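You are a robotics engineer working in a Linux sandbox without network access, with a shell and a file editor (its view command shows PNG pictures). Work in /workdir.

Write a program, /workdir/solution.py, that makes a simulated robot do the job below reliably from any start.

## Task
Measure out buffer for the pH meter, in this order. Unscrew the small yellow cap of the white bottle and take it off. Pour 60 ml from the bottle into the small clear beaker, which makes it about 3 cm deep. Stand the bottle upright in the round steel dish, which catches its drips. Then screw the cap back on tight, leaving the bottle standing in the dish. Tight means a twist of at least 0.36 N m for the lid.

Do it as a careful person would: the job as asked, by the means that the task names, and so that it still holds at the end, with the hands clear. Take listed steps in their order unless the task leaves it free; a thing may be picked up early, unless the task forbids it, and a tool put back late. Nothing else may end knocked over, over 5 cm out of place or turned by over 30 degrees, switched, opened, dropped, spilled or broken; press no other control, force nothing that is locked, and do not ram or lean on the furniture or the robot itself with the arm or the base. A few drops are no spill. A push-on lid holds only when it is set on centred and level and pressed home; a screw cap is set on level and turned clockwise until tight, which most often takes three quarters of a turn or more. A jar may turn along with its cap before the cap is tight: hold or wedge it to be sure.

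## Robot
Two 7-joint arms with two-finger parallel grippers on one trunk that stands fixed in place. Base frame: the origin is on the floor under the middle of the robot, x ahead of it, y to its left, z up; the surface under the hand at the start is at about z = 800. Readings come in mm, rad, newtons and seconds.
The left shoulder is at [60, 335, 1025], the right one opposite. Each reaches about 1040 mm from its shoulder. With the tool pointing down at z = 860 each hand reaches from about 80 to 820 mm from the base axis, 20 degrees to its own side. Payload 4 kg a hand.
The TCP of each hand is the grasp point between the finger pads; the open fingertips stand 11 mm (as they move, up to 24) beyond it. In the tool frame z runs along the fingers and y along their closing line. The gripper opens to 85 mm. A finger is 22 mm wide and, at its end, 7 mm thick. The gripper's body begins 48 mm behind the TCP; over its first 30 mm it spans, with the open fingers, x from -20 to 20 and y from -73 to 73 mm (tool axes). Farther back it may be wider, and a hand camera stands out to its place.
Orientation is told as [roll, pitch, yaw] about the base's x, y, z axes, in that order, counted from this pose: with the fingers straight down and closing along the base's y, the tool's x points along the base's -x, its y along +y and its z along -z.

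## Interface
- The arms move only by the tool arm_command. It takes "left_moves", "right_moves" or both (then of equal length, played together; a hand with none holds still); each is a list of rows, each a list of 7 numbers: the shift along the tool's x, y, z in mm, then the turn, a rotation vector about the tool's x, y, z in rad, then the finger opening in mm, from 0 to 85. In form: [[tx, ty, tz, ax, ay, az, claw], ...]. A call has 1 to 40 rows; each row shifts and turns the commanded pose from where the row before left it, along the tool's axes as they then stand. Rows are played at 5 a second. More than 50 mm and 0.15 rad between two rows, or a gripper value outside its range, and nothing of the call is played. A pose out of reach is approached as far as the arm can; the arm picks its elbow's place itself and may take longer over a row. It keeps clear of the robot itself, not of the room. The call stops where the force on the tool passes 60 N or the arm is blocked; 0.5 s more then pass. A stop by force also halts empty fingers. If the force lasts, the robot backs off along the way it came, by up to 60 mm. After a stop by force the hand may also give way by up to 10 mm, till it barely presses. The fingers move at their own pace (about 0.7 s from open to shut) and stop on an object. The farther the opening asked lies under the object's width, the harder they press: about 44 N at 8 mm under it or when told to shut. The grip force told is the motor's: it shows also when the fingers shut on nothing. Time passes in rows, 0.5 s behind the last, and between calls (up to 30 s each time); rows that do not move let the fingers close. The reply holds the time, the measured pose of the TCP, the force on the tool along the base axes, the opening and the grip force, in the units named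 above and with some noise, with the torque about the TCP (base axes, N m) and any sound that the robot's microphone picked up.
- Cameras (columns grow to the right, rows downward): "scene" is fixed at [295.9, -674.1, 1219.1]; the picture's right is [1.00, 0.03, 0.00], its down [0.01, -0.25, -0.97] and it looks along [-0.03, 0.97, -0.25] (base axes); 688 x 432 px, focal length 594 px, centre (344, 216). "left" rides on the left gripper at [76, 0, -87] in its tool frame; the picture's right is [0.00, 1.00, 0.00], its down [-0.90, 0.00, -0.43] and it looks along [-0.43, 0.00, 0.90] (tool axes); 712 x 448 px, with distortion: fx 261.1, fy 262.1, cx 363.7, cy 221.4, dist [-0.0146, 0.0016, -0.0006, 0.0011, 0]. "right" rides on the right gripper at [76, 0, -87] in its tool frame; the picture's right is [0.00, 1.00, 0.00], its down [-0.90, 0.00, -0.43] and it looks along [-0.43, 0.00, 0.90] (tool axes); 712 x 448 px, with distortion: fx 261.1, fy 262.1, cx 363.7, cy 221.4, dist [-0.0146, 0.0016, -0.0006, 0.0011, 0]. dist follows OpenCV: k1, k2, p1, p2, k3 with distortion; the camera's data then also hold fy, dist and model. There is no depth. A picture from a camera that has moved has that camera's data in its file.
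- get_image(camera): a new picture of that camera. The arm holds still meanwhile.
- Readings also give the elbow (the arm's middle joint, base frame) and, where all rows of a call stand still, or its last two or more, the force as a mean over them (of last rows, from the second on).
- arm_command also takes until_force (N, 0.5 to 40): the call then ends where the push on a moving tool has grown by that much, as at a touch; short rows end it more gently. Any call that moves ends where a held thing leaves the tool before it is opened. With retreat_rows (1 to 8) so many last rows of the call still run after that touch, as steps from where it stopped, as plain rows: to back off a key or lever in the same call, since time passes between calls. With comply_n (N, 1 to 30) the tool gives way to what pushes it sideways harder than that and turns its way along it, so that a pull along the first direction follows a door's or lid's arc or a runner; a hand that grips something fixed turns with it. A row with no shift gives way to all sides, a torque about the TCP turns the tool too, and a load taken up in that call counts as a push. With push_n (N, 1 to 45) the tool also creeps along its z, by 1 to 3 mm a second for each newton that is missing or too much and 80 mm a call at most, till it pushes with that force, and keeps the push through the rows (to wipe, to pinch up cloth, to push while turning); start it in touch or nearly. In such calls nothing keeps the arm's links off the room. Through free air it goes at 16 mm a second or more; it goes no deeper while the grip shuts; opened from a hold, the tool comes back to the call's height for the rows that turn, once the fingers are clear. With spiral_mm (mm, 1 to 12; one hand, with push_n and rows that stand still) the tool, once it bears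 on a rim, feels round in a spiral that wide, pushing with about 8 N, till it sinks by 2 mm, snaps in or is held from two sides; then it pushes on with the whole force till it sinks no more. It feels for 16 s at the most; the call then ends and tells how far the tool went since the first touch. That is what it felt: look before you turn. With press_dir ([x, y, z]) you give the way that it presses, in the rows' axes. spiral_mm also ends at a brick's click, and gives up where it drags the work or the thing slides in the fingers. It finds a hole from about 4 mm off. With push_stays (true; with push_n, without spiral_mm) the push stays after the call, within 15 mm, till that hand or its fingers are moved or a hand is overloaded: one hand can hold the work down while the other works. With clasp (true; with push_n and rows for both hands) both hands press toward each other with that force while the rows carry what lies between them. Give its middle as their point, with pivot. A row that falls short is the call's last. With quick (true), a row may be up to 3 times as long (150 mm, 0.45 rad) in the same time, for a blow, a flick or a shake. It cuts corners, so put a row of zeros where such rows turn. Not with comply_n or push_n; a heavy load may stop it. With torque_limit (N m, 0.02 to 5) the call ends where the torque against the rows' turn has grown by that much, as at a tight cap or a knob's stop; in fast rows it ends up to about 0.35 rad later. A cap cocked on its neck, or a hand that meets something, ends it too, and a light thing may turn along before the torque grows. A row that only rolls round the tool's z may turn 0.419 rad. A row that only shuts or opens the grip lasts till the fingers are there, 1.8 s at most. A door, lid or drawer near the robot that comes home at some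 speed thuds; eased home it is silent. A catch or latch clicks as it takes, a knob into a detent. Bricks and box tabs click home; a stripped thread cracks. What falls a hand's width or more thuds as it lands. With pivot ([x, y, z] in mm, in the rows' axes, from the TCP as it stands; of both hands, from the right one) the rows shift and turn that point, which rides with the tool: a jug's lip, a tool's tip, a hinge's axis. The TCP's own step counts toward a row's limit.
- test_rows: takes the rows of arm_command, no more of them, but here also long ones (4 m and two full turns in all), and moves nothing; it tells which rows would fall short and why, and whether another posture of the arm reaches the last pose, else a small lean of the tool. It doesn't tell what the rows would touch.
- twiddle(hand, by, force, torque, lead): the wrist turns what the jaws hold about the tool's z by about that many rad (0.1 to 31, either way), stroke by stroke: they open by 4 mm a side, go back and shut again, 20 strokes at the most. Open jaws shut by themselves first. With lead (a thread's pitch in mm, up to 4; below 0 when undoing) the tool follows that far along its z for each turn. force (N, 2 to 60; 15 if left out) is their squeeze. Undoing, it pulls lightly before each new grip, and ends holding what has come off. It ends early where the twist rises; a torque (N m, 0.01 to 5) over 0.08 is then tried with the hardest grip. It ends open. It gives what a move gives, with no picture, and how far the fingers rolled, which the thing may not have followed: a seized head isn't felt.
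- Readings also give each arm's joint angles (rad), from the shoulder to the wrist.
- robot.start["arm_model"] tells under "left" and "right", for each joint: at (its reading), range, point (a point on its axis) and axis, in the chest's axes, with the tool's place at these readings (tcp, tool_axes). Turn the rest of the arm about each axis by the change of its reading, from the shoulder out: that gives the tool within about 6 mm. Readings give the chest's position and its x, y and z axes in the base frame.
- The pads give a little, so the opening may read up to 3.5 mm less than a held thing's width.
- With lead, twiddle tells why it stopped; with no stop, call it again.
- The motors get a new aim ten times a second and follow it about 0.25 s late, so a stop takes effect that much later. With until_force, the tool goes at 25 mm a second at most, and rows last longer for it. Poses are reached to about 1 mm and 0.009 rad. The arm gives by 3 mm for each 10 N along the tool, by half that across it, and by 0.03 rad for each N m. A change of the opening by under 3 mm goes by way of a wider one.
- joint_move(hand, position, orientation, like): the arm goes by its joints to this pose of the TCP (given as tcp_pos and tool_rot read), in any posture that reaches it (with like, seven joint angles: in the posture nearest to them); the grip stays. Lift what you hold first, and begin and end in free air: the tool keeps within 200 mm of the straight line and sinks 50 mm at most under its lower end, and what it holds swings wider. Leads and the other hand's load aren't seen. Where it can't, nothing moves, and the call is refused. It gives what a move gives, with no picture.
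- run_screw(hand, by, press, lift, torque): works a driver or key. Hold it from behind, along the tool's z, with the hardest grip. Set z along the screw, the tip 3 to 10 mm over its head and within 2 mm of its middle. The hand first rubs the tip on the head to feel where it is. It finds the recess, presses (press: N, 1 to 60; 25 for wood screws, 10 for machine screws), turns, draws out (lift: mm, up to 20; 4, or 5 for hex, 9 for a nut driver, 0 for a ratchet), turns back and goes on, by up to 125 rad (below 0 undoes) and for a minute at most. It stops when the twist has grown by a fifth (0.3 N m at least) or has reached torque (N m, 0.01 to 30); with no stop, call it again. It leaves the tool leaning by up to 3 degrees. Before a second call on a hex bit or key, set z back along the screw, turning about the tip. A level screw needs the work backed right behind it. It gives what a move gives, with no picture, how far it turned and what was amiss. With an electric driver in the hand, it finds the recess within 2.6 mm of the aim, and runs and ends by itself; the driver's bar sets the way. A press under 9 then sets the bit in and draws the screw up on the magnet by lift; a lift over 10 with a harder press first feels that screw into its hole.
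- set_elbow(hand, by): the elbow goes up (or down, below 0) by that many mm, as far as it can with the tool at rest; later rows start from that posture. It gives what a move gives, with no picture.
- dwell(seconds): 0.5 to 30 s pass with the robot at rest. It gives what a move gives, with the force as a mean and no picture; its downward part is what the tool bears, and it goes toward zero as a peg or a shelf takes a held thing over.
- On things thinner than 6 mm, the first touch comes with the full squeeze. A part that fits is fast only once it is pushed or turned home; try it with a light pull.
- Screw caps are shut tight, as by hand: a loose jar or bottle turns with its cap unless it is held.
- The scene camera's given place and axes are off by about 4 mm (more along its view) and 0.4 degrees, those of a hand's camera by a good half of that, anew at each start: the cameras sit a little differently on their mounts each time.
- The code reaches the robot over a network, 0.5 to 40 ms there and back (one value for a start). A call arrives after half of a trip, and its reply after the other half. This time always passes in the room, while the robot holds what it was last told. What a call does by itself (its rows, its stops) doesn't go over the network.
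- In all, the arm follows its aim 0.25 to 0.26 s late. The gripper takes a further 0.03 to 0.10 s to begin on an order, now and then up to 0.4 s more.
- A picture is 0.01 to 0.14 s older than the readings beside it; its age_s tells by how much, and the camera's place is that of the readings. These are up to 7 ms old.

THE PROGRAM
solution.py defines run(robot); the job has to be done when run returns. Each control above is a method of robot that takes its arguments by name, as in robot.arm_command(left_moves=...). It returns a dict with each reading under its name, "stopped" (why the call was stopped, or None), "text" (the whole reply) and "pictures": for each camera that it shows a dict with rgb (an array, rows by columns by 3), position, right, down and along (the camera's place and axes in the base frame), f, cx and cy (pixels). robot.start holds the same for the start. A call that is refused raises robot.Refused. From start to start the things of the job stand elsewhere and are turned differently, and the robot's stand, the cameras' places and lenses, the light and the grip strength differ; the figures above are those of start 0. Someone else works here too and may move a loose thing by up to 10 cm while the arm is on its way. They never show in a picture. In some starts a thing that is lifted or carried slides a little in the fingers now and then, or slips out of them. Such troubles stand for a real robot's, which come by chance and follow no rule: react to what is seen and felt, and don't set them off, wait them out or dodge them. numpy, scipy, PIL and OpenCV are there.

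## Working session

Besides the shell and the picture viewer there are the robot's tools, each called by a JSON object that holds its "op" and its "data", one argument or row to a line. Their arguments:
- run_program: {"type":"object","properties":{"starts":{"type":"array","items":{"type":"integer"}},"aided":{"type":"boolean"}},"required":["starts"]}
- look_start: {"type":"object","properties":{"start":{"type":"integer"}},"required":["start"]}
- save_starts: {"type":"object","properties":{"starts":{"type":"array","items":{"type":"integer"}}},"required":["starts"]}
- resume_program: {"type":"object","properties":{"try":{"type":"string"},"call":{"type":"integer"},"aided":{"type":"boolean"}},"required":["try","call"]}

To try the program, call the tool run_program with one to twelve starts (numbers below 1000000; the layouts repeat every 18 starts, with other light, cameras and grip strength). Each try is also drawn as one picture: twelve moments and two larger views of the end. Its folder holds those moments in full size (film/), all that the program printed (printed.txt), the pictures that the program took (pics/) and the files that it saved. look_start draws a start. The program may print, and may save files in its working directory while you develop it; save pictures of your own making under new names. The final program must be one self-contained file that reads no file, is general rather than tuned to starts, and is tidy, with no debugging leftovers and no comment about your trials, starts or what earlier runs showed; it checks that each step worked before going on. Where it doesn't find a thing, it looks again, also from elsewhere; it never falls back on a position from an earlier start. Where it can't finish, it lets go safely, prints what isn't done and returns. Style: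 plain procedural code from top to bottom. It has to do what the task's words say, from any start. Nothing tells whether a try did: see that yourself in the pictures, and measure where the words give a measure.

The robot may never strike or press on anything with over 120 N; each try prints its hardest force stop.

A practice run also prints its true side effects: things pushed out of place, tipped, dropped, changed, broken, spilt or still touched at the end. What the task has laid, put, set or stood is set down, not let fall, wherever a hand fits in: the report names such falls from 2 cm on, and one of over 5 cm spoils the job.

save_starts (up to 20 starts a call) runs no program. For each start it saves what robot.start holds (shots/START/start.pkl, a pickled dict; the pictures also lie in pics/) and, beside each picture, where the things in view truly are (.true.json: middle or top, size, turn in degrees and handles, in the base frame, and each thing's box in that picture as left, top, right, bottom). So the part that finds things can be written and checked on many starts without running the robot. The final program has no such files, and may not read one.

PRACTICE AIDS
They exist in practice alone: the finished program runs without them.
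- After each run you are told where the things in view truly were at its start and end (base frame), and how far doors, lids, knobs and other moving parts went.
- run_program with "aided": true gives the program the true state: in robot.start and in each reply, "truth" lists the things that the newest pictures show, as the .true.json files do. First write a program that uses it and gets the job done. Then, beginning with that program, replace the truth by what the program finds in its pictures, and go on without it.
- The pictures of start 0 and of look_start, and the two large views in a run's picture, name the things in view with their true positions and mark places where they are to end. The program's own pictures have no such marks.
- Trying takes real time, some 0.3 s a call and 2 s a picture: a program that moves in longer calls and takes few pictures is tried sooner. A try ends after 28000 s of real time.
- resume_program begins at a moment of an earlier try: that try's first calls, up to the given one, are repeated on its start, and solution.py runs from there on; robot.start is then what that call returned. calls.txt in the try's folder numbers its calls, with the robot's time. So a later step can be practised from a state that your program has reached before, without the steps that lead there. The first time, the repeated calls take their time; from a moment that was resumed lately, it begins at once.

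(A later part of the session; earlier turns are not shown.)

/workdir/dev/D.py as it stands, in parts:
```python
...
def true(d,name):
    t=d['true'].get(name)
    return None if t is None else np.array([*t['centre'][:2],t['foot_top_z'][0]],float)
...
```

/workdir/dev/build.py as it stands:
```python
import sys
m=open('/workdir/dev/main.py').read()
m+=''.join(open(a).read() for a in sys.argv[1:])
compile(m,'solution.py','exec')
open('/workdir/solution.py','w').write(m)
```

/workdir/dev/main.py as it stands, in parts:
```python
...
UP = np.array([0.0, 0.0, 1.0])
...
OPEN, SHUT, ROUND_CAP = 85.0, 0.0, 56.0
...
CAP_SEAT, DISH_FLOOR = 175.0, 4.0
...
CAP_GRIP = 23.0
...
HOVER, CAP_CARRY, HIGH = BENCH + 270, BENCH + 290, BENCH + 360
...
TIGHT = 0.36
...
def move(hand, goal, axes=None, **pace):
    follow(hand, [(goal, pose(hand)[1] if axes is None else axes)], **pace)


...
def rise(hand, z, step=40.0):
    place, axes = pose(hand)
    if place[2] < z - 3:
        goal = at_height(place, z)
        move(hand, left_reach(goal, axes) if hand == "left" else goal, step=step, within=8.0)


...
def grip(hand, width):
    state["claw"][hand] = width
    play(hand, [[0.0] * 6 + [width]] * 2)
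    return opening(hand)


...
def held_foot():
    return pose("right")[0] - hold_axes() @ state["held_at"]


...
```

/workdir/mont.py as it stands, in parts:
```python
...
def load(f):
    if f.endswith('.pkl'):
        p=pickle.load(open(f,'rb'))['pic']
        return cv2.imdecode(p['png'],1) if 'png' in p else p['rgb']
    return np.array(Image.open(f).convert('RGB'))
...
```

View /workdir/pics/levels_027.png

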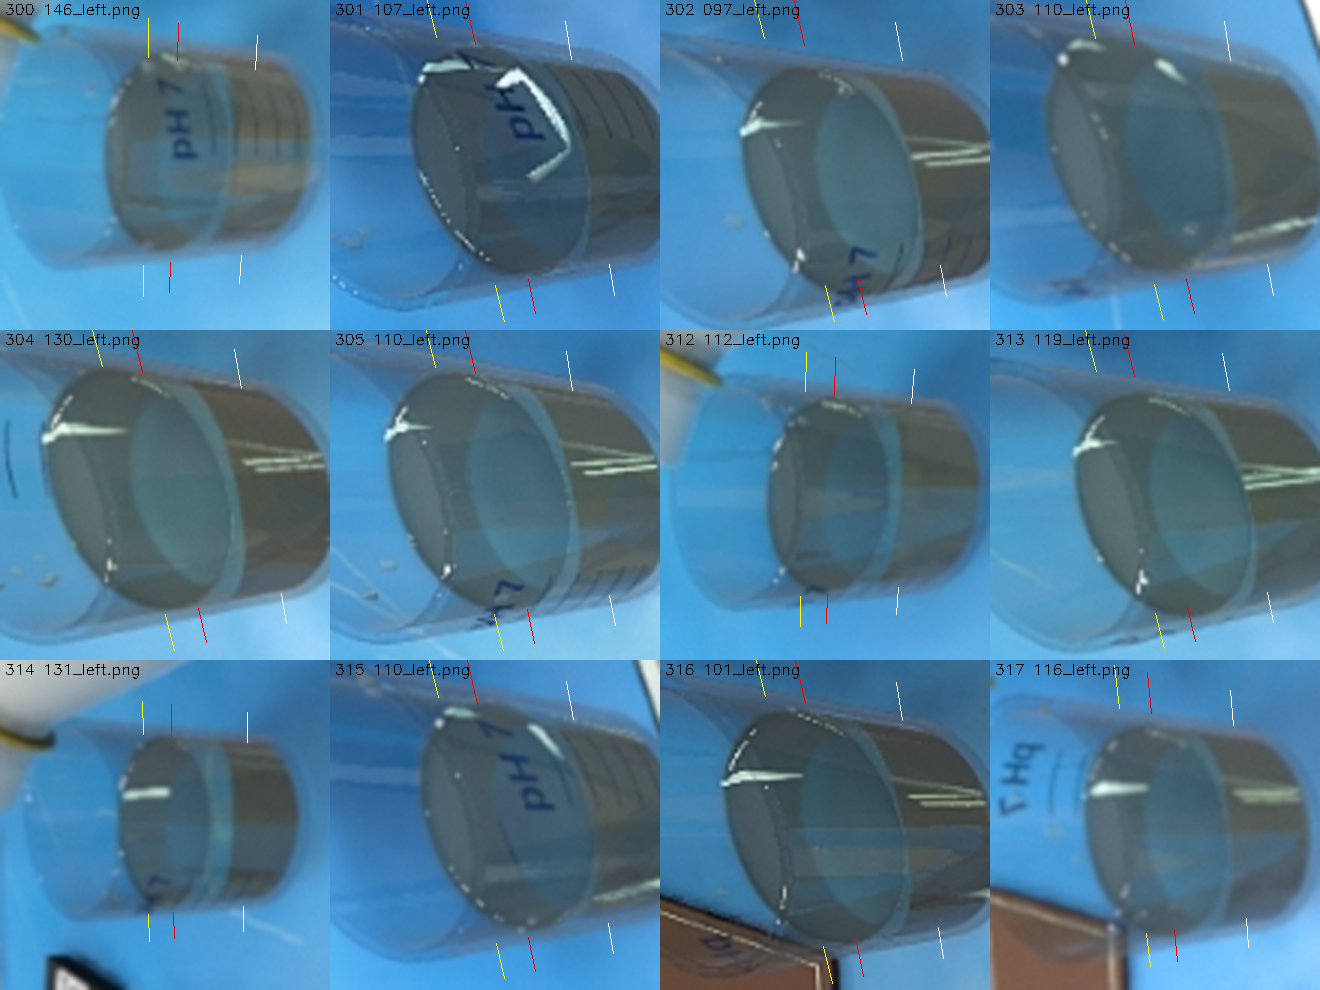

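{"op": "run_program", "data": {
  "starts": [306,307,308,309,310,311,5004,5005,5006,5007,5008,5009]
}}

```text
start 306: the program ran to its end; ended at 202 s after 139 calls; force stops 0; side effects: none; picture: runs/028_start306/film.png
truly, at the start (base frame, mm): buffer bottle middle [310.0, -81.0, 894.0], turned 93.0 degrees; beaker middle [500.0, -23.0, 835.0], turned 68.0 degrees; catch dish middle [418.0, 197.0, 823.0], turned 122.0 degrees; lid middle [310.0, -81.0, 983.0], turned 93.0 degrees; brass eyelet middle [600.0, -130.0, 802.0], turned 90.0 degrees
truly, at the end (base frame, mm): buffer bottle middle [412.0, 204.0, 898.0], turned 95.0 degrees; beaker middle [500.0, -23.0, 835.0], turned 68.0 degrees; catch dish middle [418.0, 197.0, 823.0], turned 122.0 degrees; lid middle [412.0, 204.0, 987.0], turned 25.0 degrees; shoulder pad middle [640.0, 23.0, 806.0]; shoulder pad middle [640.0, 213.0, 806.0]; needle detector sense dial middle [809.0, 88.0, 872.0], turned to 0.0 degrees (shut 0.0, open 60.0); shade card middle [630.0, 410.0, 802.0], turned -90.0 degrees
truly, parts that move: needle detector power switch turns from -7 (shut) to 7 (open) degrees: -7 at the start, -7 to -7 on the way, -7 at the end; needle detector sense dial turns from 0 (shut) to 60 (open) degrees: 0 at the start, 0 to 0 on the way, 0 at the end
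Done: about 62 ml poured, and the bottle stands capped in the dish

start 307: the program ran to its end; ended at 235 s after 150 calls; force stops 0; side effects: none; picture: runs/028_start307/film.png
truly, at the start (base frame, mm): buffer bottle middle [485.0, 203.0, 894.0], turned 14.0 degrees; beaker middle [527.0, 15.0, 835.0], turned 44.0 degrees; catch dish middle [391.0, 467.0, 823.0], turned 81.0 degrees; lid middle [485.0, 203.0, 983.0], turned 14.0 degrees; shade card middle [630.0, 460.0, 802.0], turned -90.0 degrees; calibration tile middle [620.0, 590.0, 806.0], turned 90.0 degrees; brass eyelet middle [600.0, -80.0, 802.0], turned 90.0 degrees; colour meter read button middle [827.0, 560.0, 1006.0], slid to -0.0 (shut 0.0, open 3.0); shoulder pad middle [640.0, 263.0, 806.0]; shoulder pad middle [640.0, 73.0, 806.0]; brass eyelet middle [600.0, -170.0, 802.0], turned 90.0 degrees; brass eyelet middle [630.0, -125.0, 802.0], turned 90.0 degrees
truly, at the end (base frame, mm): buffer bottle middle [393.0, 468.0, 898.0], turned 10.0 degrees; beaker middle [527.0, 15.0, 835.0], turned 44.0 degrees; catch dish middle [391.0, 467.0, 823.0], turned 81.0 degrees; lid middle [393.0, 468.0, 987.0], turned -15.0 degrees; shade card middle [630.0, 460.0, 802.0], turned -90.0 degrees; shoulder pad middle [640.0, 263.0, 806.0]; calibration tile middle [620.0, 590.0, 806.0], turned 90.0 degrees
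truly, parts that move: colour meter read button slides from 0 (shut) to 3 (open) mm: -0 at the start, -0 to -0 on the way, -0 at the end; needle detector sense dial turns from 0 (shut) to 60 (open) degrees: 0 at the start, 0 to 0 on the way, 0 at the end; needle detector power switch turns from -7 (shut) to 7 (open) degrees: -7 at the start, -7 to -7 on the way, -7 at the end; colour meter power switch turns from -7 (shut) to 7 (open) degrees: -7 at the start, -7 to -7 on the way, -7 at the end; plating gauge power switch turns from -7 (shut) to 7 (open) degrees: -7 at the start, -7 to -7 on the way, -7 at the end; bag sealer seconds dial turns from 0 (shut) to 120 (open) degrees: 0 at the start, 0 to 0 on the way, 0 at the end
Done: about 64 ml poured, and the bottle stands capped in the dish

start 308: the program ran to its end; ended at 240 s after 156 calls; force stops 0; side effects: none; picture: runs/028_start308/film.png
truly, at the start (base frame, mm): buffer bottle middle [340.0, -261.0, 894.0], turned 25.0 degrees; beaker middle [559.0, -156.0, 835.0], turned 98.0 degrees; catch dish middle [365.0, 52.0, 823.0], turned 82.0 degrees; lid middle [340.0, -261.0, 983.0], turned 25.0 degrees; tread block middle [630.0, -510.0, 806.0], turned -87.0 degrees; leather tab middle [590.0, -380.0, 802.0], turned -90.0 degrees; tread block middle [630.0, -600.0, 806.0], turned -95.0 degrees; leather tab middle [660.0, -380.0, 802.0], turned -90.0 degrees; brass eyelet middle [600.0, -270.0, 802.0], turned 90.0 degrees; hardness tester head middle [856.0, -550.0, 1042.0], slid to 68.9 (shut 0.0, open 70.0); shoulder pad middle [640.0, -27.0, 806.0]; lot card middle [620.0, -730.0, 801.0], turned -180.0 degrees; brass eyelet middle [600.0, -180.0, 802.0], turned 90.0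 degrees; brass eyelet middle [630.0, -225.0, 802.0], turned 90.0 degrees
truly, at the end (base frame, mm): buffer bottle middle [364.0, 53.0, 898.0], turned 42.0 degrees; beaker middle [559.0, -156.0, 835.0], turned 98.0 degrees; catch dish middle [365.0, 52.0, 823.0], turned 82.0 degrees; lid middle [364.0, 53.0, 987.0], turned -31.0 degrees; shoulder pad middle [640.0, -27.0, 806.0]; shoulder pad middle [640.0, 163.0, 806.0]; brass eyelet middle [600.0, -270.0, 802.0], turned 90.0 degrees
truly, parts that move: hardness tester head slides from 0 (shut) to 70 (open) mm: 68.9 at the start, 68.9 to 68.9 on the way, 68.9 at the end; eyelet press ram slides from 0 (shut) to 42 (open) mm: -0 at the start, -0 to -0 on the way, -0 at the end; needle detector sense dial turns from 0 (shut) to 60 (open) degrees: 0 at the start, 0 to 0 on the way, 0 at the end; needle detector power switch turns from -7 (shut) to 7 (open) degrees: -7 at the start, -7 to -7 on the way, -7 at the end
Done: about 60 ml poured, and the bottle stands capped in the dish

start 309: the program ran to its end; ended at 214 s after 135 calls; force stops 0; side effects: none; picture: runs/028_start309/film.png
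truly, at the start (base frame, mm): buffer bottle middle [500.0, -74.0, 894.0], turned -28.0 degrees; beaker middle [508.0, -248.0, 835.0], turned 172.0 degrees; catch dish middle [448.0, 295.0, 823.0], turned 62.0 degrees; lid middle [500.0, -74.0, 983.0], turned -28.0 degrees; shoulder pad middle [690.0, 213.0, 806.0]; brass eyelet middle [650.0, -220.0, 802.0], turned 90.0 degrees; brass eyelet middle [650.0, -130.0, 802.0], turned 90.0 degrees; leather tab middle [640.0, -330.0, 802.0], turned -90.0 degrees; shoulder pad middle [690.0, 23.0, 806.0]; brass eyelet middle [680.0, -175.0, 802.0], turned 90.0 degrees
truly, at the end (base frame, mm): buffer bottle middle [441.0, 305.0, 898.0], turned -25.0 degrees; beaker middle [508.0, -248.0, 835.0], turned 172.0 degrees; catch dish middle [448.0, 295.0, 823.0], turned 62.0 degrees; lid middle [441.0, 305.0, 987.0], turned -25.0 degrees; shoulder pad middle [690.0, 213.0, 806.0]; shoulder pad middle [690.0, 23.0, 806.0]; shade card middle [680.0, 410.0, 802.0], turned -90.0 degrees; needle detector power switch middle [867.0, 294.0, 867.0], turned to -7.0 degrees (shut -7.0, open 7.0)
truly, parts that move: needle detector sense dial turns from 0 (shut) to 60 (open) degrees: 0 at the start, 0 to 0 on the way, 0 at the end; eyelet press ram slides from 0 (shut) to 42 (open) mm: -0 at the start, -0 to -0 on the way, -0 at the end; needle detector power switch turns from -7 (shut) to 7 (open) degrees: -7 at the start, -7 to -7 on the way, -7 at the end
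Done: about 60 ml poured, and the bottle stands capped in the dish

start 310: the program ran to its end; ended at 219 s after 140 calls; force stops 0; side effects: none; picture: runs/028_start310/film.png
truly, at the start (base frame, mm): buffer bottle middle [475.0, 89.0, 894.0], turned 134.0 degrees; beaker middle [304.0, -48.0, 835.0], turned -23.0 degrees; catch dish middle [323.0, 466.0, 823.0], turned 92.0 degrees; lid middle [475.0, 89.0, 983.0], turned 134.0 degrees; brass eyelet middle [600.0, -80.0, 802.0], turned 90.0 degrees; shoulder pad middle [640.0, 73.0, 806.0]; brass eyelet middle [600.0, -170.0, 802.0], turned 90.0 degrees; brass eyelet middle [630.0, -125.0, 802.0], turned 90.0 degrees
truly, at the end (base frame, mm): buffer bottle middle [322.0, 471.0, 898.0], turned 132.0 degrees; beaker middle [304.0, -48.0, 835.0], turned -23.0 degrees; catch dish middle [323.0, 466.0, 823.0], turned 92.0 degrees; lid middle [323.0, 471.0, 988.0], turned 134.0 degrees; shade card middle [630.0, 460.0, 802.0], turned -90.0 degrees; shoulder pad middle [640.0, 263.0, 806.0]; calibration tile middle [620.0, 590.0, 806.0], turned 90.0 degrees
truly, parts that move: needle detector sense dial turns from 0 (shut) to 60 (open) degrees: 0 at the start, 0 to 0 on the way, 0 at the end; needle detector power switch turns from -7 (shut) to 7 (open) degrees: -7 at the start, -7 to -7 on the way, -7 at the end; eyelet press ram slides from 0 (shut) to 42 (open) mm: -0 at the start, -0 to -0 on the way, -0 at the end; colour meter read button slides from 0 (shut) to 3 (open) mm: -0 at the start, -0 to -0 on the way, -0 at the end; colour meter power switch turns from -7 (shut) to 7 (open) degrees: -7 at the start, -7 to -7 on the way, -7 at the end; plating gauge power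 switch turns from -7 (shut) to 7 (open) degrees: -7 at the start, -7 to -7 on the way, -7 at the end
Done: about 60 ml poured, and the bottle stands capped in the dish

start 311: the program ran to its end; ended at 195 s after 130 calls; force stops 0; side effects: none; picture: runs/028_start311/film.png
truly, at the start (base frame, mm): buffer bottle middle [473.0, 28.0, 894.0], turned 172.0 degrees; beaker middle [497.0, -146.0, 835.0], turned 160.0 degrees; catch dish middle [330.0, 192.0, 823.0], turned -84.0 degrees; lid middle [473.0, 28.0, 983.0], turned 172.0 degrees; leather tab middle [590.0, -130.0, 802.0], turned -90.0 degrees; tread block middle [630.0, -260.0, 806.0], turned -87.0 degrees; brass eyelet middle [600.0, -20.0, 802.0], turned 90.0 degrees; leather tab middle [660.0, -130.0, 802.0], turned -90.0 degrees; brass eyelet middle [600.0, 70.0, 802.0], turned 90.0 degrees; tread block middle [630.0, -350.0, 806.0], turned -95.0 degrees
truly, at the end (base frame, mm): buffer bottle middle [328.0, 190.0, 898.0], turned -163.0 degrees; beaker middle [497.0, -146.0, 835.0], turned 160.0 degrees; catch dish middle [330.0, 192.0, 823.0], turned -84.0 degrees; lid middle [329.0, 190.0, 988.0], turned 127.0 degrees; brass eyelet middle [600.0, 70.0, 802.0], turned 90.0 degrees; brass eyelet middle [600.0, -20.0, 802.0], turned 90.0 degrees; brass eyelet middle [630.0, 25.0, 802.0], turned 90.0 degrees; shoulder pad middle [640.0, 223.0, 806.0]; leather tab middle [590.0, -130.0, 802.0], turned -90.0 degrees
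truly, parts that move: hardness tester head slides from 0 (shut) to 70 (open) mm: 68.9 at the start, 68.9 to 68.9 on the way, 68.9 at the end; eyelet press ram slides from 0 (shut) to 42 (open) mm: -0 at the start, -0 to -0 on the way, -0 at the end; eyelet press lever turns from 0 (shut) to 70 (open) degrees: -0 at the start, -0 to -0 on the way, -0 at the end; needle detector sense dial turns from 0 (shut) to 60 (open) degrees: 0 at the start, 0 to 0 on the way, 0 at the end; needle detector power switch turns from -7 (shut) to 7 (open) degrees: -7 at the start, -7 to -7 on the way, -7 at the end
Done: about 58 ml poured, and the bottle stands capped in the dish

start 5004: the program ran to its end; ended at 204 s after 140 calls; force stops 0; side effects: none; picture: runs/028_start5004/film.png
truly, at the start (base frame, mm): buffer bottle middle [310.0, -81.0, 894.0], turned 93.0 degrees; beaker middle [500.0, -23.0, 835.0], turned 68.0 degrees; catch dish middle [418.0, 197.0, 823.0], turned 122.0 degrees; lid middle [310.0, -81.0, 983.0], turned 93.0 degrees; shoulder pad middle [640.0, 23.0, 806.0]; shoulder pad middle [640.0, 213.0, 806.0]
truly, at the end (base frame, mm): buffer bottle middle [415.0, 206.0, 898.0], turned 95.0 degrees; beaker middle [500.0, -23.0, 835.0], turned 68.0 degrees; catch dish middle [418.0, 197.0, 823.0], turned 122.0 degrees; lid middle [415.0, 206.0, 987.0], turned 35.0 degrees; shoulder pad middle [640.0, 23.0, 806.0]; shoulder pad middle [640.0, 213.0, 806.0]; needle detector sense dial middle [809.0, 89.0, 872.0], turned to 0.0 degrees (shut 0.0, open 60.0); shade card middle [630.0, 410.0, 802.0], turned -90.0 degrees
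truly, parts that move: needle detector sense dial turns from 0 (shut) to 60 (open) degrees: 0 at the start, 0 to 0 on the way, 0 at the end; needle detector power switch turns from -7 (shut) to 7 (open) degrees: -7 at the start, -7 to -7 on the way, -7 at the end
Done: about 62 ml poured, and the bottle stands capped in the dish

start 5005: the program ran to its end; ended at 222 s after 133 calls; force stops 0; side effects: none; picture: runs/028_start5005/film.png
truly, at the start (base frame, mm): buffer bottle middle [485.0, 203.0, 894.0], turned 14.0 degrees; beaker middle [527.0, 15.0, 835.0], turned 44.0 degrees; catch dish middle [391.0, 467.0, 823.0], turned 81.0 degrees; lid middle [485.0, 203.0, 983.0], turned 14.0 degrees; shade card middle [630.0, 460.0, 802.0], turned -90.0 degrees; calibration tile middle [620.0, 590.0, 806.0], turned 90.0 degrees; shoulder pad middle [640.0, 263.0, 806.0]; brass eyelet middle [600.0, -80.0, 802.0], turned 90.0 degrees; shoulder pad middle [640.0, 73.0, 806.0]; colour meter power switch middle [825.0, 632.0, 1005.0], turned to -7.0 degrees (shut -7.0, open 7.0); plated coupon middle [640.0, 710.0, 802.0], turned -90.0 degrees
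truly, at the end (base frame, mm): buffer bottle middle [388.0, 469.0, 898.0], turned 11.0 degrees; beaker middle [527.0, 15.0, 835.0], turned 44.0 degrees; catch dish middle [391.0, 467.0, 823.0], turned 81.0 degrees; lid middle [388.0, 469.0, 987.0], turned -19.0 degrees; shade card middle [630.0, 460.0, 802.0], turned -90.0 degrees; shoulder pad middle [640.0, 263.0, 806.0]; calibration tile middle [620.0, 590.0, 806.0], turned 90.0 degrees
truly, parts that move: colour meter power switch turns from -7 (shut) to 7 (open) degrees: -7 at the start, -7 to -7 on the way, -7 at the end; needle detector sense dial turns from 0 (shut) to 60 (open) degrees: 0 at the start, 0 to 0 on the way, 0 at the end; needle detector power switch turns from -7 (shut) to 7 (open) degrees: -7 at the start, -7 to -7 on the way, -7 at the end; plating gauge power switch turns from -7 (shut) to 7 (open) degrees: -7 at the start, -7 to -7 on the way, -7 at the end; bag sealer seconds dial turns from 0 (shut) to 120 (open) degrees: 0 at the start, 0 to 0 on the way, 0 at the end; colour meter read button slides from 0 (shut) to 3 (open) mm: -0 at the start, -0 to -0 on the way, -0 at the end
Done: about 60 ml poured, and the bottle stands capped in the dish

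start 5006: the program ran to its end; ended at 223 s after 153 calls; force stops 0; side effects: none; picture: runs/028_start5006/film.png
truly, at the start (base frame, mm): buffer bottle middle [340.0, -261.0, 894.0], turned 25.0 degrees; beaker middle [559.0, -156.0, 835.0], turned 98.0 degrees; catch dish middle [365.0, 52.0, 823.0], turned 82.0 degrees; lid middle [340.0, -261.0, 983.0], turned 25.0 degrees; shoulder pad middle [640.0, -27.0, 806.0]; leather tab middle [590.0, -380.0, 802.0], turned -90.0 degrees; brass eyelet middle [600.0, -180.0, 802.0], turned 90.0 degrees; brass eyelet middle [600.0, -270.0, 802.0], turned 90.0 degrees; brass eyelet middle [630.0, -225.0, 802.0], turned 90.0 degrees; leather tab middle [660.0, -380.0, 802.0], turned -90.0 degrees; tread block middle [630.0, -510.0, 806.0], turned -87.0 degrees; shoulder pad middle [640.0, 163.0, 806.0]
truly, at the end (base frame, mm): buffer bottle middle [362.0, 53.0, 898.0], turned 43.0 degrees; beaker middle [559.0, -156.0, 835.0], turned 98.0 degrees; catch dish middle [365.0, 52.0, 823.0], turned 82.0 degrees; lid middle [362.0, 53.0, 987.0], turned -30.0 degrees; shoulder pad middle [640.0, -27.0, 806.0]; shoulder pad middle [640.0, 163.0, 806.0]; brass eyelet middle [600.0, -270.0, 802.0], turned 90.0 degrees
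truly, parts that move: eyelet press ram slides from 0 (shut) to 42 (open) mm: -0 at the start, -0 to -0 on the way, -0 at the end; needle detector sense dial turns from 0 (shut) to 60 (open) degrees: 0 at the start, 0 to 0 on the way, 0 at the end; needle detector power switch turns from -7 (shut) to 7 (open) degrees: -7 at the start, -7 to -7 on the way, -7 at the end
Done: about 62 ml poured, and the bottle stands capped in the dish

start 5007: the program ran to its end; ended at 206 s after 140 calls; force stops 0; side effects: none; picture: runs/028_start5007/film.png
truly, at the start (base frame, mm): buffer bottle middle [500.0, -74.0, 894.0], turned -28.0 degrees; beaker middle [508.0, -248.0, 835.0], turned 172.0 degrees; catch dish middle [448.0, 295.0, 823.0], turned 62.0 degrees; lid middle [500.0, -74.0, 983.0], turned -28.0 degrees
truly, at the end (base frame, mm): buffer bottle middle [446.0, 298.0, 898.0], turned -16.0 degrees; beaker middle [508.0, -248.0, 835.0], turned 172.0 degrees; catch dish middle [448.0, 295.0, 823.0], turned 62.0 degrees; lid middle [446.0, 298.0, 987.0], turned -25.0 degrees; shoulder pad middle [690.0, 213.0, 806.0]; shoulder pad middle [690.0, 23.0, 806.0]; shade card middle [680.0, 410.0, 802.0], turned -90.0 degrees; needle detector sense dial middle [859.0, 89.0, 872.0], turned to 0.0 degrees (shut 0.0, open 60.0); needle detector power switch middle [867.0, 294.0, 867.0], turned to -7.0 degrees (shut -7.0, open 7.0)
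truly, parts that move: eyelet press ram slides from 0 (shut) to 42 (open) mm: -0 at the start, -0 to -0 on the way, -0 at the end; needle detector sense dial turns from 0 (shut) to 60 (open) degrees: 0 at the start, 0 to 0 on the way, 0 at the end; needle detector power switch turns from -7 (shut) to 7 (open) degrees: -7 at the start, -7 to -7 on the way, -7 at the end
Done: about 59 ml poured, and the bottle stands capped in the dish

start 5008: the program ran to its end; ended at 222 s after 140 calls; force stops 0; side effects: none; picture: runs/028_start5008/film.png
truly, at the start (base frame, mm): buffer bottle middle [475.0, 89.0, 894.0], turned 134.0 degrees; beaker middle [304.0, -48.0, 835.0], turned -23.0 degrees; catch dish middle [323.0, 466.0, 823.0], turned 92.0 degrees; lid middle [475.0, 89.0, 983.0], turned 134.0 degrees; brass eyelet middle [600.0, -80.0, 802.0], turned 90.0 degrees; shoulder pad middle [640.0, 73.0, 806.0]; brass eyelet middle [600.0, -170.0, 802.0], turned 90.0 degrees; brass eyelet middle [630.0, -125.0, 802.0], turned 90.0 degrees
truly, at the end (base frame, mm): buffer bottle middle [324.0, 468.0, 898.0], turned 142.0 degrees; beaker middle [304.0, -48.0, 835.0], turned -23.0 degrees; catch dish middle [323.0, 466.0, 823.0], turned 92.0 degrees; lid middle [325.0, 468.0, 988.0], turned 120.0 degrees; shade card middle [630.0, 460.0, 802.0], turned -90.0 degrees; shoulder pad middle [640.0, 263.0, 806.0]; calibration tile middle [620.0, 590.0, 806.0], turned 90.0 degrees
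truly, parts that move: hardness tester power switch turns from -7 (shut) to 7 (open) degrees: -7 at the start, -7 to -7 on the way, -7 at the end; eyelet press ram slides from 0 (shut) to 42 (open) mm: -0 at the start, -0 to -0 on the way, -0 at the end; needle detector sense dial turns from 0 (shut) to 60 (open) degrees: 0 at the start, 0 to 0 on the way, 0 at the end; eyelet press lever turns from 0 (shut) to 70 (open) degrees: -0 at the start, -0 to -0 on the way, -0 at the end; needle detector power switch turns from -7 (shut) to 7 (open) degrees: -7 at the start, -7 to -7 on the way, -7 at the end; colour meter read button slides from 0 (shut) to 3 (open) mm: -0 at the start, -0 to -0 on the way, -0 at the end; colour meter power switch turns from -7 (shut) to 7 (open) degrees: -7 at the start, -7 to -7 on the way, -7 at the end; plating gauge power switch turns from -7 (shut) to 7 (open) degrees: -7 at the start, -7 to -7 on the way, -7 at the end
Done: about 60 ml poured, and the bottle stands capped in the dish

start 5009: the program ran to its end; ended at 213 s after 143 calls; force stops 0; side effects: none; picture: runs/028_start5009/film.png
truly, at the start (base frame, mm): buffer bottle middle [473.0, 28.0, 894.0], turned 172.0 degrees; beaker middle [497.0, -146.0, 835.0], turned 160.0 degrees; catch dish middle [330.0, 192.0, 823.0], turned -84.0 degrees; lid middle [473.0, 28.0, 983.0], turned 172.0 degrees; shoulder pad middle [640.0, 223.0, 806.0]; leather tab middle [590.0, -130.0, 802.0], turned -90.0 degrees; brass eyelet middle [600.0, 70.0, 802.0], turned 90.0 degrees
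truly, at the end (base frame, mm): buffer bottle middle [328.0, 194.0, 898.0], turned -164.0 degrees; beaker middle [497.0, -146.0, 835.0], turned 160.0 degrees; catch dish middle [330.0, 192.0, 823.0], turned -84.0 degrees; lid middle [328.0, 194.0, 988.0], turned 123.0 degrees; brass eyelet middle [600.0, 70.0, 802.0], turned 90.0 degrees; brass eyelet middle [600.0, -20.0, 802.0], turned 90.0 degrees; brass eyelet middle [630.0, 25.0, 802.0], turned 90.0 degrees; shoulder pad middle [640.0, 223.0, 806.0]; leather tab middle [590.0, -130.0, 802.0], turned -90.0 degrees
truly, parts that move: hardness tester head slides from 0 (shut) to 70 (open) mm: 68.9 at the start, 68.9 to 68.9 on the way, 68.9 at the end; eyelet press ram slides from 0 (shut) to 42 (open) mm: -0 at the start, -0 to -0 on the way, -0 at the end; eyelet press lever turns from 0 (shut) to 70 (open) degrees: -0 at the start, -0 to -0 on the way, -0 at the end; needle detector sense dial turns from 0 (shut) to 60 (open) degrees: 0 at the start, 0 to 0 on the way, 0 at the end; needle detector power switch turns from -7 (shut) to 7 (open) degrees: -7 at the start, -7 to -7 on the way, -7 at the end
Done: about 58 ml poured, and the bottle stands capped in the dish
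```

```bash
cd /workdir && cp solution.py dev/final_028.py && md5sum solution.py && tail -16 runs/028_start310/calls.txt && cat dev/res.py | head -60; cat shots/4/pics/000_scene.true.json | python3 -c "
import json,sys
for t in json.load(sys.stdin)['things']:
    if t['name'] in('lid','buffer bottle','catch dish','beaker'):print(t)"; for i in 0 1 2 3 4 5 6; do python3 - <<EOF
import json
th={}
for c in ['scene','left','right']:
    for t in json.load(open(f'shots/$i/pics/000_{c}.true.json'))['things']: th.setdefault(t['name'],t)
print($i,[(n,th[n]['centre'][2],th[n]['size'],th[n]['foot_top_z']) for n in('lid','buffer bottle','catch dish') if n in th])
EOF
done
```

```text
40373decd2fa2e232022f0019b402e18  solution.py
125 159.4 s arm_command
126 159.4 s get_image
127 162.8 s arm_command
128 162.8 s get_image
129 163.8 s arm_command
130 166.3 s arm_command
131 171.9 s arm_command
132 210.9 s twiddle
133 212.3 s arm_command
134 213.2 s arm_command
135 213.3 s get_image
136 214.4 s arm_command
137 216.8 s arm_command
138 218.1 s arm_command
139 218.1 s get_image
140 219.3 s arm_command

def run(robot):
    state.update(pickle.load(open("/workdir/runs/024_start31/state040.pkl", "rb")))
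    state.update(robot=robot, now=dict(robot.start))
    print("opening", opening("right"), robot.start["right_ft_force"])
    free_right_hand()
    state["bottle"] = state["bottle"] + [-60, -170, 0]
    for step in (recover, pour, close_bottle, leave_bottle):
        print(step.__name__, persist(step))
    let_go()
{'name': 'buffer bottle', 'centre': [475.0, 89.0, 894.0], 'size': [80.0, 80.0, 188.0], 'yaw': 134.0, 'tilt': 0, 'foot_top_z': [800.0, 988.0], 'box': [281, 166, 317, 241]}
{'name': 'beaker', 'centre': [304.0, -48.0, 835.0], 'size': [52.0, 52.0, 70.0], 'yaw': -23.0, 'tilt': 0, 'foot_top_z': [800.0, 870.0], 'box': [372, 190, 393, 223]}
{'name': 'catch dish', 'centre': [323.0, 466.0, 823.0], 'size': [190.0, 190.0, 46.0], 'yaw': 92.0, 'tilt': 0, 'foot_top_z': [800.0, 846.0], 'box': [244, 294, 364, 390]}
{'name': 'lid', 'centre': [475.0, 89.0, 983.0], 'size': [40.0, 40.0, 16.0], 'yaw': 134.0, 'tilt': 0, 'foot_top_z': [975.0, 991.0], 'box': [288, 155, 306, 168]}
0 [('lid', 983.0, [40.0, 40.0, 16.0], [975.0, 991.0]), ('buffer bottle', 894.0, [80.0, 80.0, 188.0], [800.0, 988.0]), ('catch dish', 823.0, [190.0, 190.0, 46.0], [800.0, 846.0])]
1 [('lid', 983.0, [40.0, 40.0, 16.0], [975.0, 991.0]), ('buffer bottle', 894.0, [80.0, 80.0, 188.0], [800.0, 988.0]), ('catch dish', 823.0, [190.0, 190.0, 46.0], [800.0, 846.0])]
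2 [('lid', 983.0, [40.0, 40.0, 16.0], [975.0, 991.0]), ('buffer bottle', 894.0, [80.0, 80.0, 188.0], [800.0, 988.0]), ('catch dish', 823.0, [190.0, 190.0, 46.0], [800.0, 846.0])]
3 [('lid', 983.0, [40.0, 40.0, 16.0], [975.0, 991.0]), ('buffer bottle', 894.0, [80.0, 80.0, 188.0], [800.0, 988.0]), ('catch dish', 823.0, [190.0, 190.0, 46.0], [800.0, 846.0])]
4 [('lid', 983.0, [40.0, 40.0, 16.0], [975.0, 991.0]), ('buffer bottle', 894.0, [80.0, 80.0, 188.0], [800.0, 988.0]), ('catch dish', 823.0, [190.0, 190.0, 46.0], [800.0, 846.0])]
5 [('lid', 983.0, [40.0, 40.0, 16.0], [975.0, 991.0]), ('buffer bottle', 894.0, [80.0, 80.0, 188.0], [800.0, 988.0]), ('catch dish', 823.0, [190.0, 190.0, 46.0], [800.0, 846.0])]
6 [('lid', 983.0, [40.0, 40.0, 16.0], [975.0, 991.0]), ('buffer bottle', 894.0, [80.0, 80.0, 188.0], [800.0, 988.0]), ('catch dish', 823.0, [190.0, 190.0, 46.0], [800.0, 846.0])]
```

View /workdir/runs/028_start310/film.png

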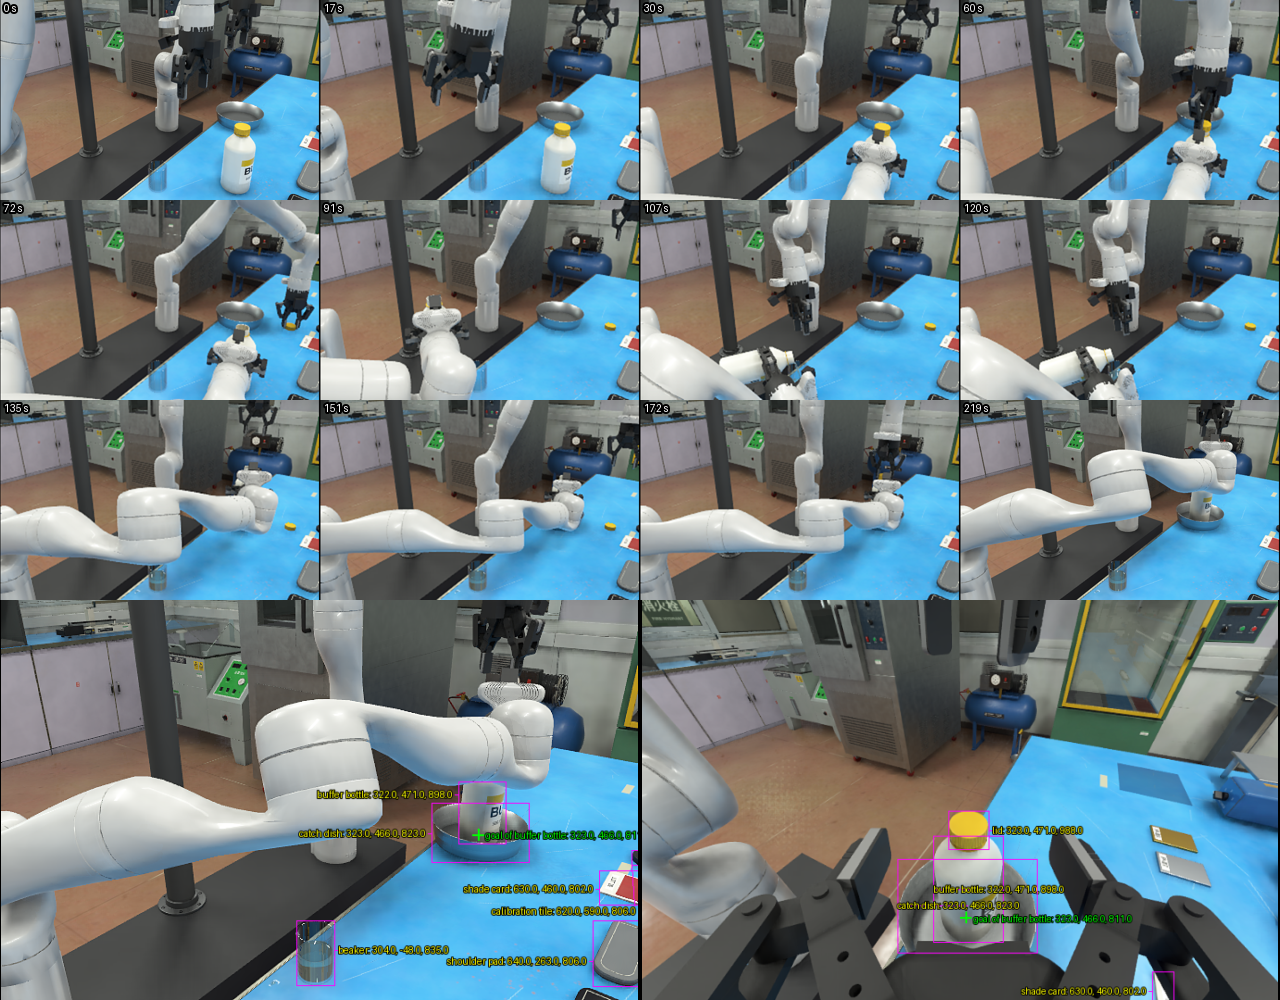

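```bash
cd /workdir && cat > dev/chk_tight.py <<'EOF'


def show(reply):
    for t in reply.get("truth", []):
        if t["name"] in ("lid", "buffer bottle", "catch dish"):
            print("   ", t["name"], t["centre"], "yaw", t["yaw"], "tilt", t["tilt"], t["foot_top_z"])


def run(robot):
    show(robot.get_image(camera="right"))
    for torque in (1.5 * TIGHT, 1.5 * TIGHT):
        r = robot.twiddle(hand="left", by=12, force=30, torque=torque, lead=3)
        print(r["stopped"], "|", [l for l in r["text"].splitlines() if "roll" in l or "sound" in l or "twist" in l])
        show(robot.get_image(camera="right"))
EOF
python3 dev/build.py dev/chk_tight.py; tail -12 runs/028_start311/calls.txt
```

```text
119 144.5 s get_image
120 145.5 s arm_command
121 148.8 s arm_command
122 187.0 s twiddle
123 187.9 s arm_command
124 188.8 s arm_command
125 188.8 s get_image
126 190.0 s arm_command
127 192.3 s arm_command
128 193.7 s arm_command
129 193.7 s get_image
130 194.8 s arm_command
```

{"op": "resume_program", "data": {
  "try": "028_start310",
  "call": 131,
  "aided": true
}}

```text
start 310: the program ran to its end; ended at 199 s after 5 calls; force stops 0; side effects: buffer bottle is still touched; buffer bottle/cap is still touched; picture: runs/029_start310/film.png
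truly, at the start (base frame, mm): buffer bottle middle [475.0, 89.0, 894.0], turned 134.0 degrees; beaker middle [304.0, -48.0, 835.0], turned -23.0 degrees; catch dish middle [323.0, 466.0, 823.0], turned 92.0 degrees; lid middle [475.0, 89.0, 983.0], turned 134.0 degrees; brass eyelet middle [600.0, -80.0, 802.0], turned 90.0 degrees; shoulder pad middle [640.0, 73.0, 806.0]; brass eyelet middle [600.0, -170.0, 802.0], turned 90.0 degrees; brass eyelet middle [630.0, -125.0, 802.0], turned 90.0 degrees
truly, at the end (base frame, mm): buffer bottle middle [323.0, 470.0, 898.0], turned 132.0 degrees; beaker middle [304.0, -48.0, 835.0], turned -23.0 degrees; catch dish middle [323.0, 466.0, 823.0], turned 92.0 degrees; lid middle [504.0, 537.0, 808.0], turned 31.0 degrees; calibration tile middle [620.0, 590.0, 806.0], turned 90.0 degrees; shade card middle [630.0, 460.0, 802.0], turned -90.0 degrees; plated coupon middle [640.0, 710.0, 802.0], turned -90.0 degrees; plated coupon middle [640.0, 790.0, 802.0], turned -90.0 degrees; shoulder pad middle [640.0, 263.0, 806.0]; needle detector power switch middle [817.0, 343.0, 867.0], turned to -7.0 degrees (shut -7.0, open 7.0); colour meter power switch middle [825.0, 632.0, 1005.0], turned to -7.0 degrees (shut -7.0, open 7.0); colour meter middle [895.0, 590.0, 925.0], turned -90.0 degrees
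truly, parts that move: eyelet press ram slides from 0 (shut) to 42 (open) mm: -0 at the start, -0 to -0 on the way, -0 at the end; needle detector sense dial turns from 0 (shut) to 60 (open) degrees: 0 at the start, 0 to 0 on the way, 0 at the end; needle detector power switch turns from -7 (shut) to 7 (open) degrees: -7 at the start, -7 to -7 on the way, -7 at the end; colour meter power switch turns from -7 (shut) to 7 (open) degrees: -7 at the start, -7 to -7 on the way, -7 at the end
    buffer bottle [322.0, 470.0, 898.0] yaw 132.0 tilt 0 [804.0, 993.0]
    catch dish [323.0, 466.0, 823.0] yaw 92.0 tilt 0 [800.0, 846.0]
    lid [504.0, 539.0, 808.0] yaw 40.0 tilt 0 [800.0, 816.0]
the grip shut on nothing | ['fingers rolled: 1.745']
    buffer bottle [323.0, 470.0, 898.0] yaw 132.0 tilt 0 [804.0, 993.0]
    catch dish [323.0, 466.0, 823.0] yaw 92.0 tilt 0 [800.0, 846.0]
    lid [504.0, 537.0, 808.0] yaw 31.0 tilt 0 [800.0, 816.0]
the jaws are shut, and hold nothing | ['fingers rolled: 0.0']
    buffer bottle [323.0, 470.0, 898.0] yaw 132.0 tilt 0 [804.0, 993.0]
    catch dish [323.0, 466.0, 823.0] yaw 92.0 tilt 0 [800.0, 846.0]
    lid [504.0, 537.0, 808.0] yaw 31.0 tilt 0 [800.0, 816.0]
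```

View /workdir/runs/029_start310/film.png

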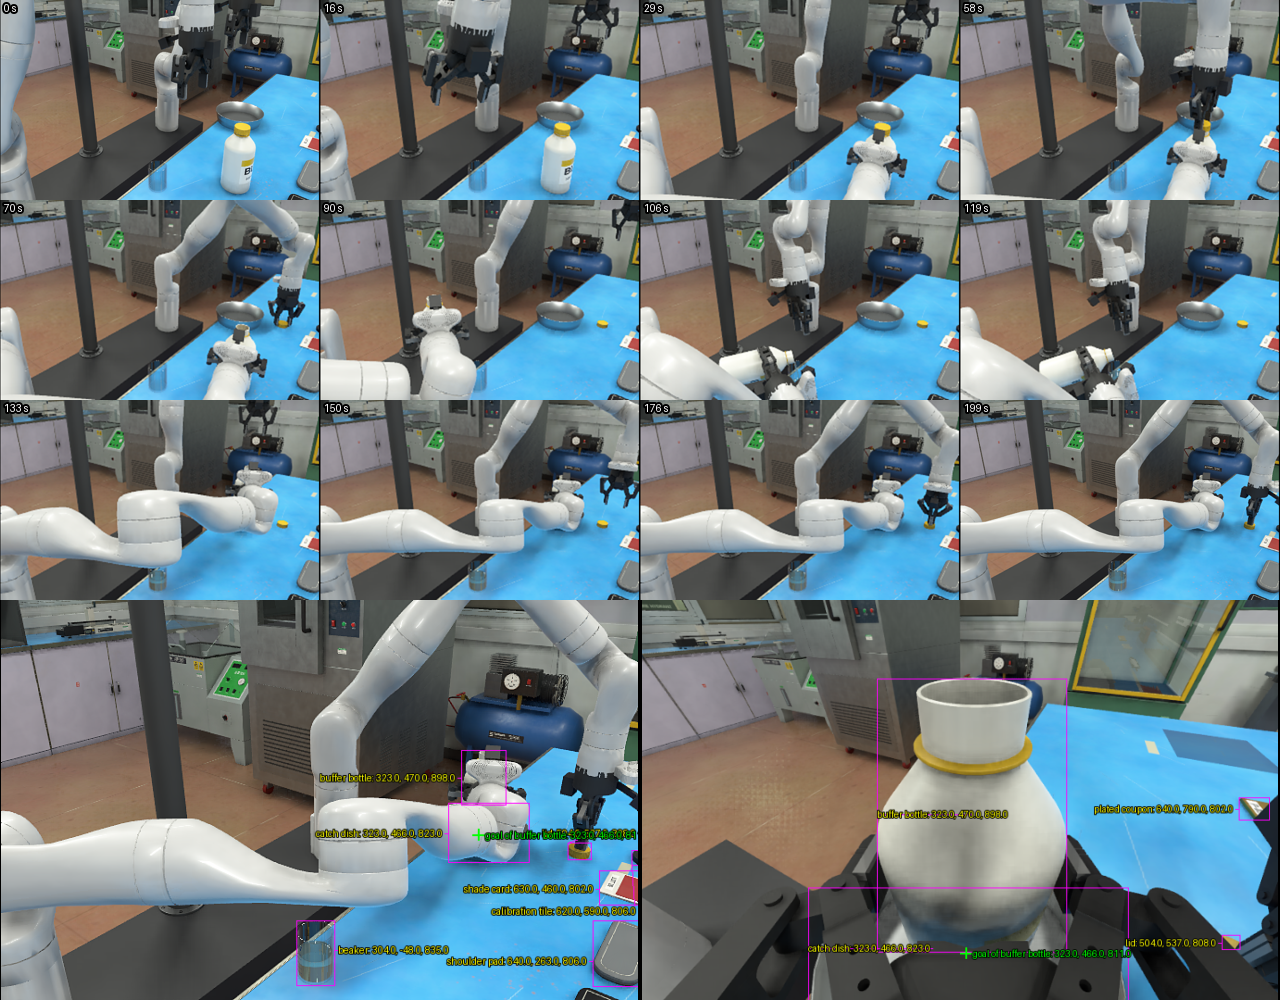

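```bash
cd /workdir && cat runs/029_start310/calls.txt | tail -8; cat runs/029_start310/printed.txt | head -3; sed -n 95,132p runs/028_start310/calls.txt | awk '{printf "%s:%s:%s ", $1,$2,$4}' | fold -w 200; ls runs/029_start310 runs/029_start310/pics; ls runs/028_start310/pics | grep png | tail -14
```

```text
129 157.6 s arm_command
130 158.9 s arm_command
131 176.0 s arm_command
132 176.1 s get_image
133 197.1 s twiddle
134 197.1 s get_image
135 199.2 s twiddle
136 199.2 s get_image
    buffer bottle [322.0, 470.0, 898.0] yaw 132.0 tilt 0 [804.0, 993.0]
    catch dish [323.0, 466.0, 823.0] yaw 92.0 tilt 0 [800.0, 846.0]
    lid [504.0, 539.0, 808.0] yaw 40.0 tilt 0 [800.0, 816.0]
95:126.5:arm_command 96:130.2:arm_command 97:130.2:get_image 98:134.6:arm_command 99:136.0:arm_command 100:136.1:get_image 101:136.1:get_image 102:138.8:arm_command 103:138.9:get_image 104:138.9:get_i
mage 105:142.9:arm_command 106:142.9:get_image 107:145.0:arm_command 108:145.0:get_image 109:147.2:arm_command 110:147.2:get_image 111:147.9:arm_command 112:149.1:arm_command 113:149.1:get_image 114:1
49.1:get_image 115:150.9:arm_command 116:151.8:arm_command 117:152.6:arm_command 118:152.6:get_image 119:154.0:arm_command 120:154.0:get_image 121:155.0:arm_command 122:155.7:arm_command 123:155.7:get
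_image 124:158.1:arm_command 125:159.4:arm_command 126:159.4:get_image 127:162.8:arm_command 128:162.8:get_image 129:163.8:arm_command 130:166.3:arm_command 131:171.9:arm_command 132:210.9:twiddle runs/029_start310:
calls.txt
film
film.png
pics
printed.txt
solution.py

runs/029_start310/pics:
154_right.json
154_right.png
157_right.json
157_right.png
159_right.json
159_right.png
120_left.png
121_right.png
124_right.png
126_right.png
128_right.png
131_right.png
132_left.png
137_left.png
139_left.png
142_left.png
146_right.png
148_left.png
157_right.png
161_right.png
```

```bash
cd /workdir && cat > dev/chk_tight.py <<'EOF'


def show(reply):
    for t in reply.get("truth", []):
        if t["name"] in ("lid", "buffer bottle", "catch dish"):
            print("   ", t["name"], t["centre"], "yaw", t["yaw"], "tilt", t["tilt"], t["foot_top_z"])


_call, _cap_gap, _screw, _unscrew = call, cap_gap, screw_cap_on, unscrew_cap


def call(control, **a):
    r = _call(control, **a)
    if control == "twiddle":
        print(a["by"], r["stopped"], "|", [l for l in r["text"].splitlines() if "roll" in l or "sound" in l or "twist" in l or "moment" in l])
    return r


def cap_gap():
    g = _cap_gap()
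    print("gap", g)
    return g


def unscrew_cap():
    cap_gap()
    _unscrew()


def screw_cap_on():
    show(call("get_image", camera="right"))
    ok = _screw()
    show(call("get_image", camera="right"))
    move("left", held_foot() + (CAP_SEAT + CAP_GRIP) * UP, step=15.0, within=1.0)
    call("twiddle", hand="left", by=3, force=30, torque=1.25 * TIGHT, lead=3)
    grip("left", ROUND_CAP)
    rise("left", HOVER)
    show(call("get_image", camera="right"))
    cap_gap()
    return ok
EOF
python3 dev/build.py dev/chk_tight.py
```

```text
(no output)
```

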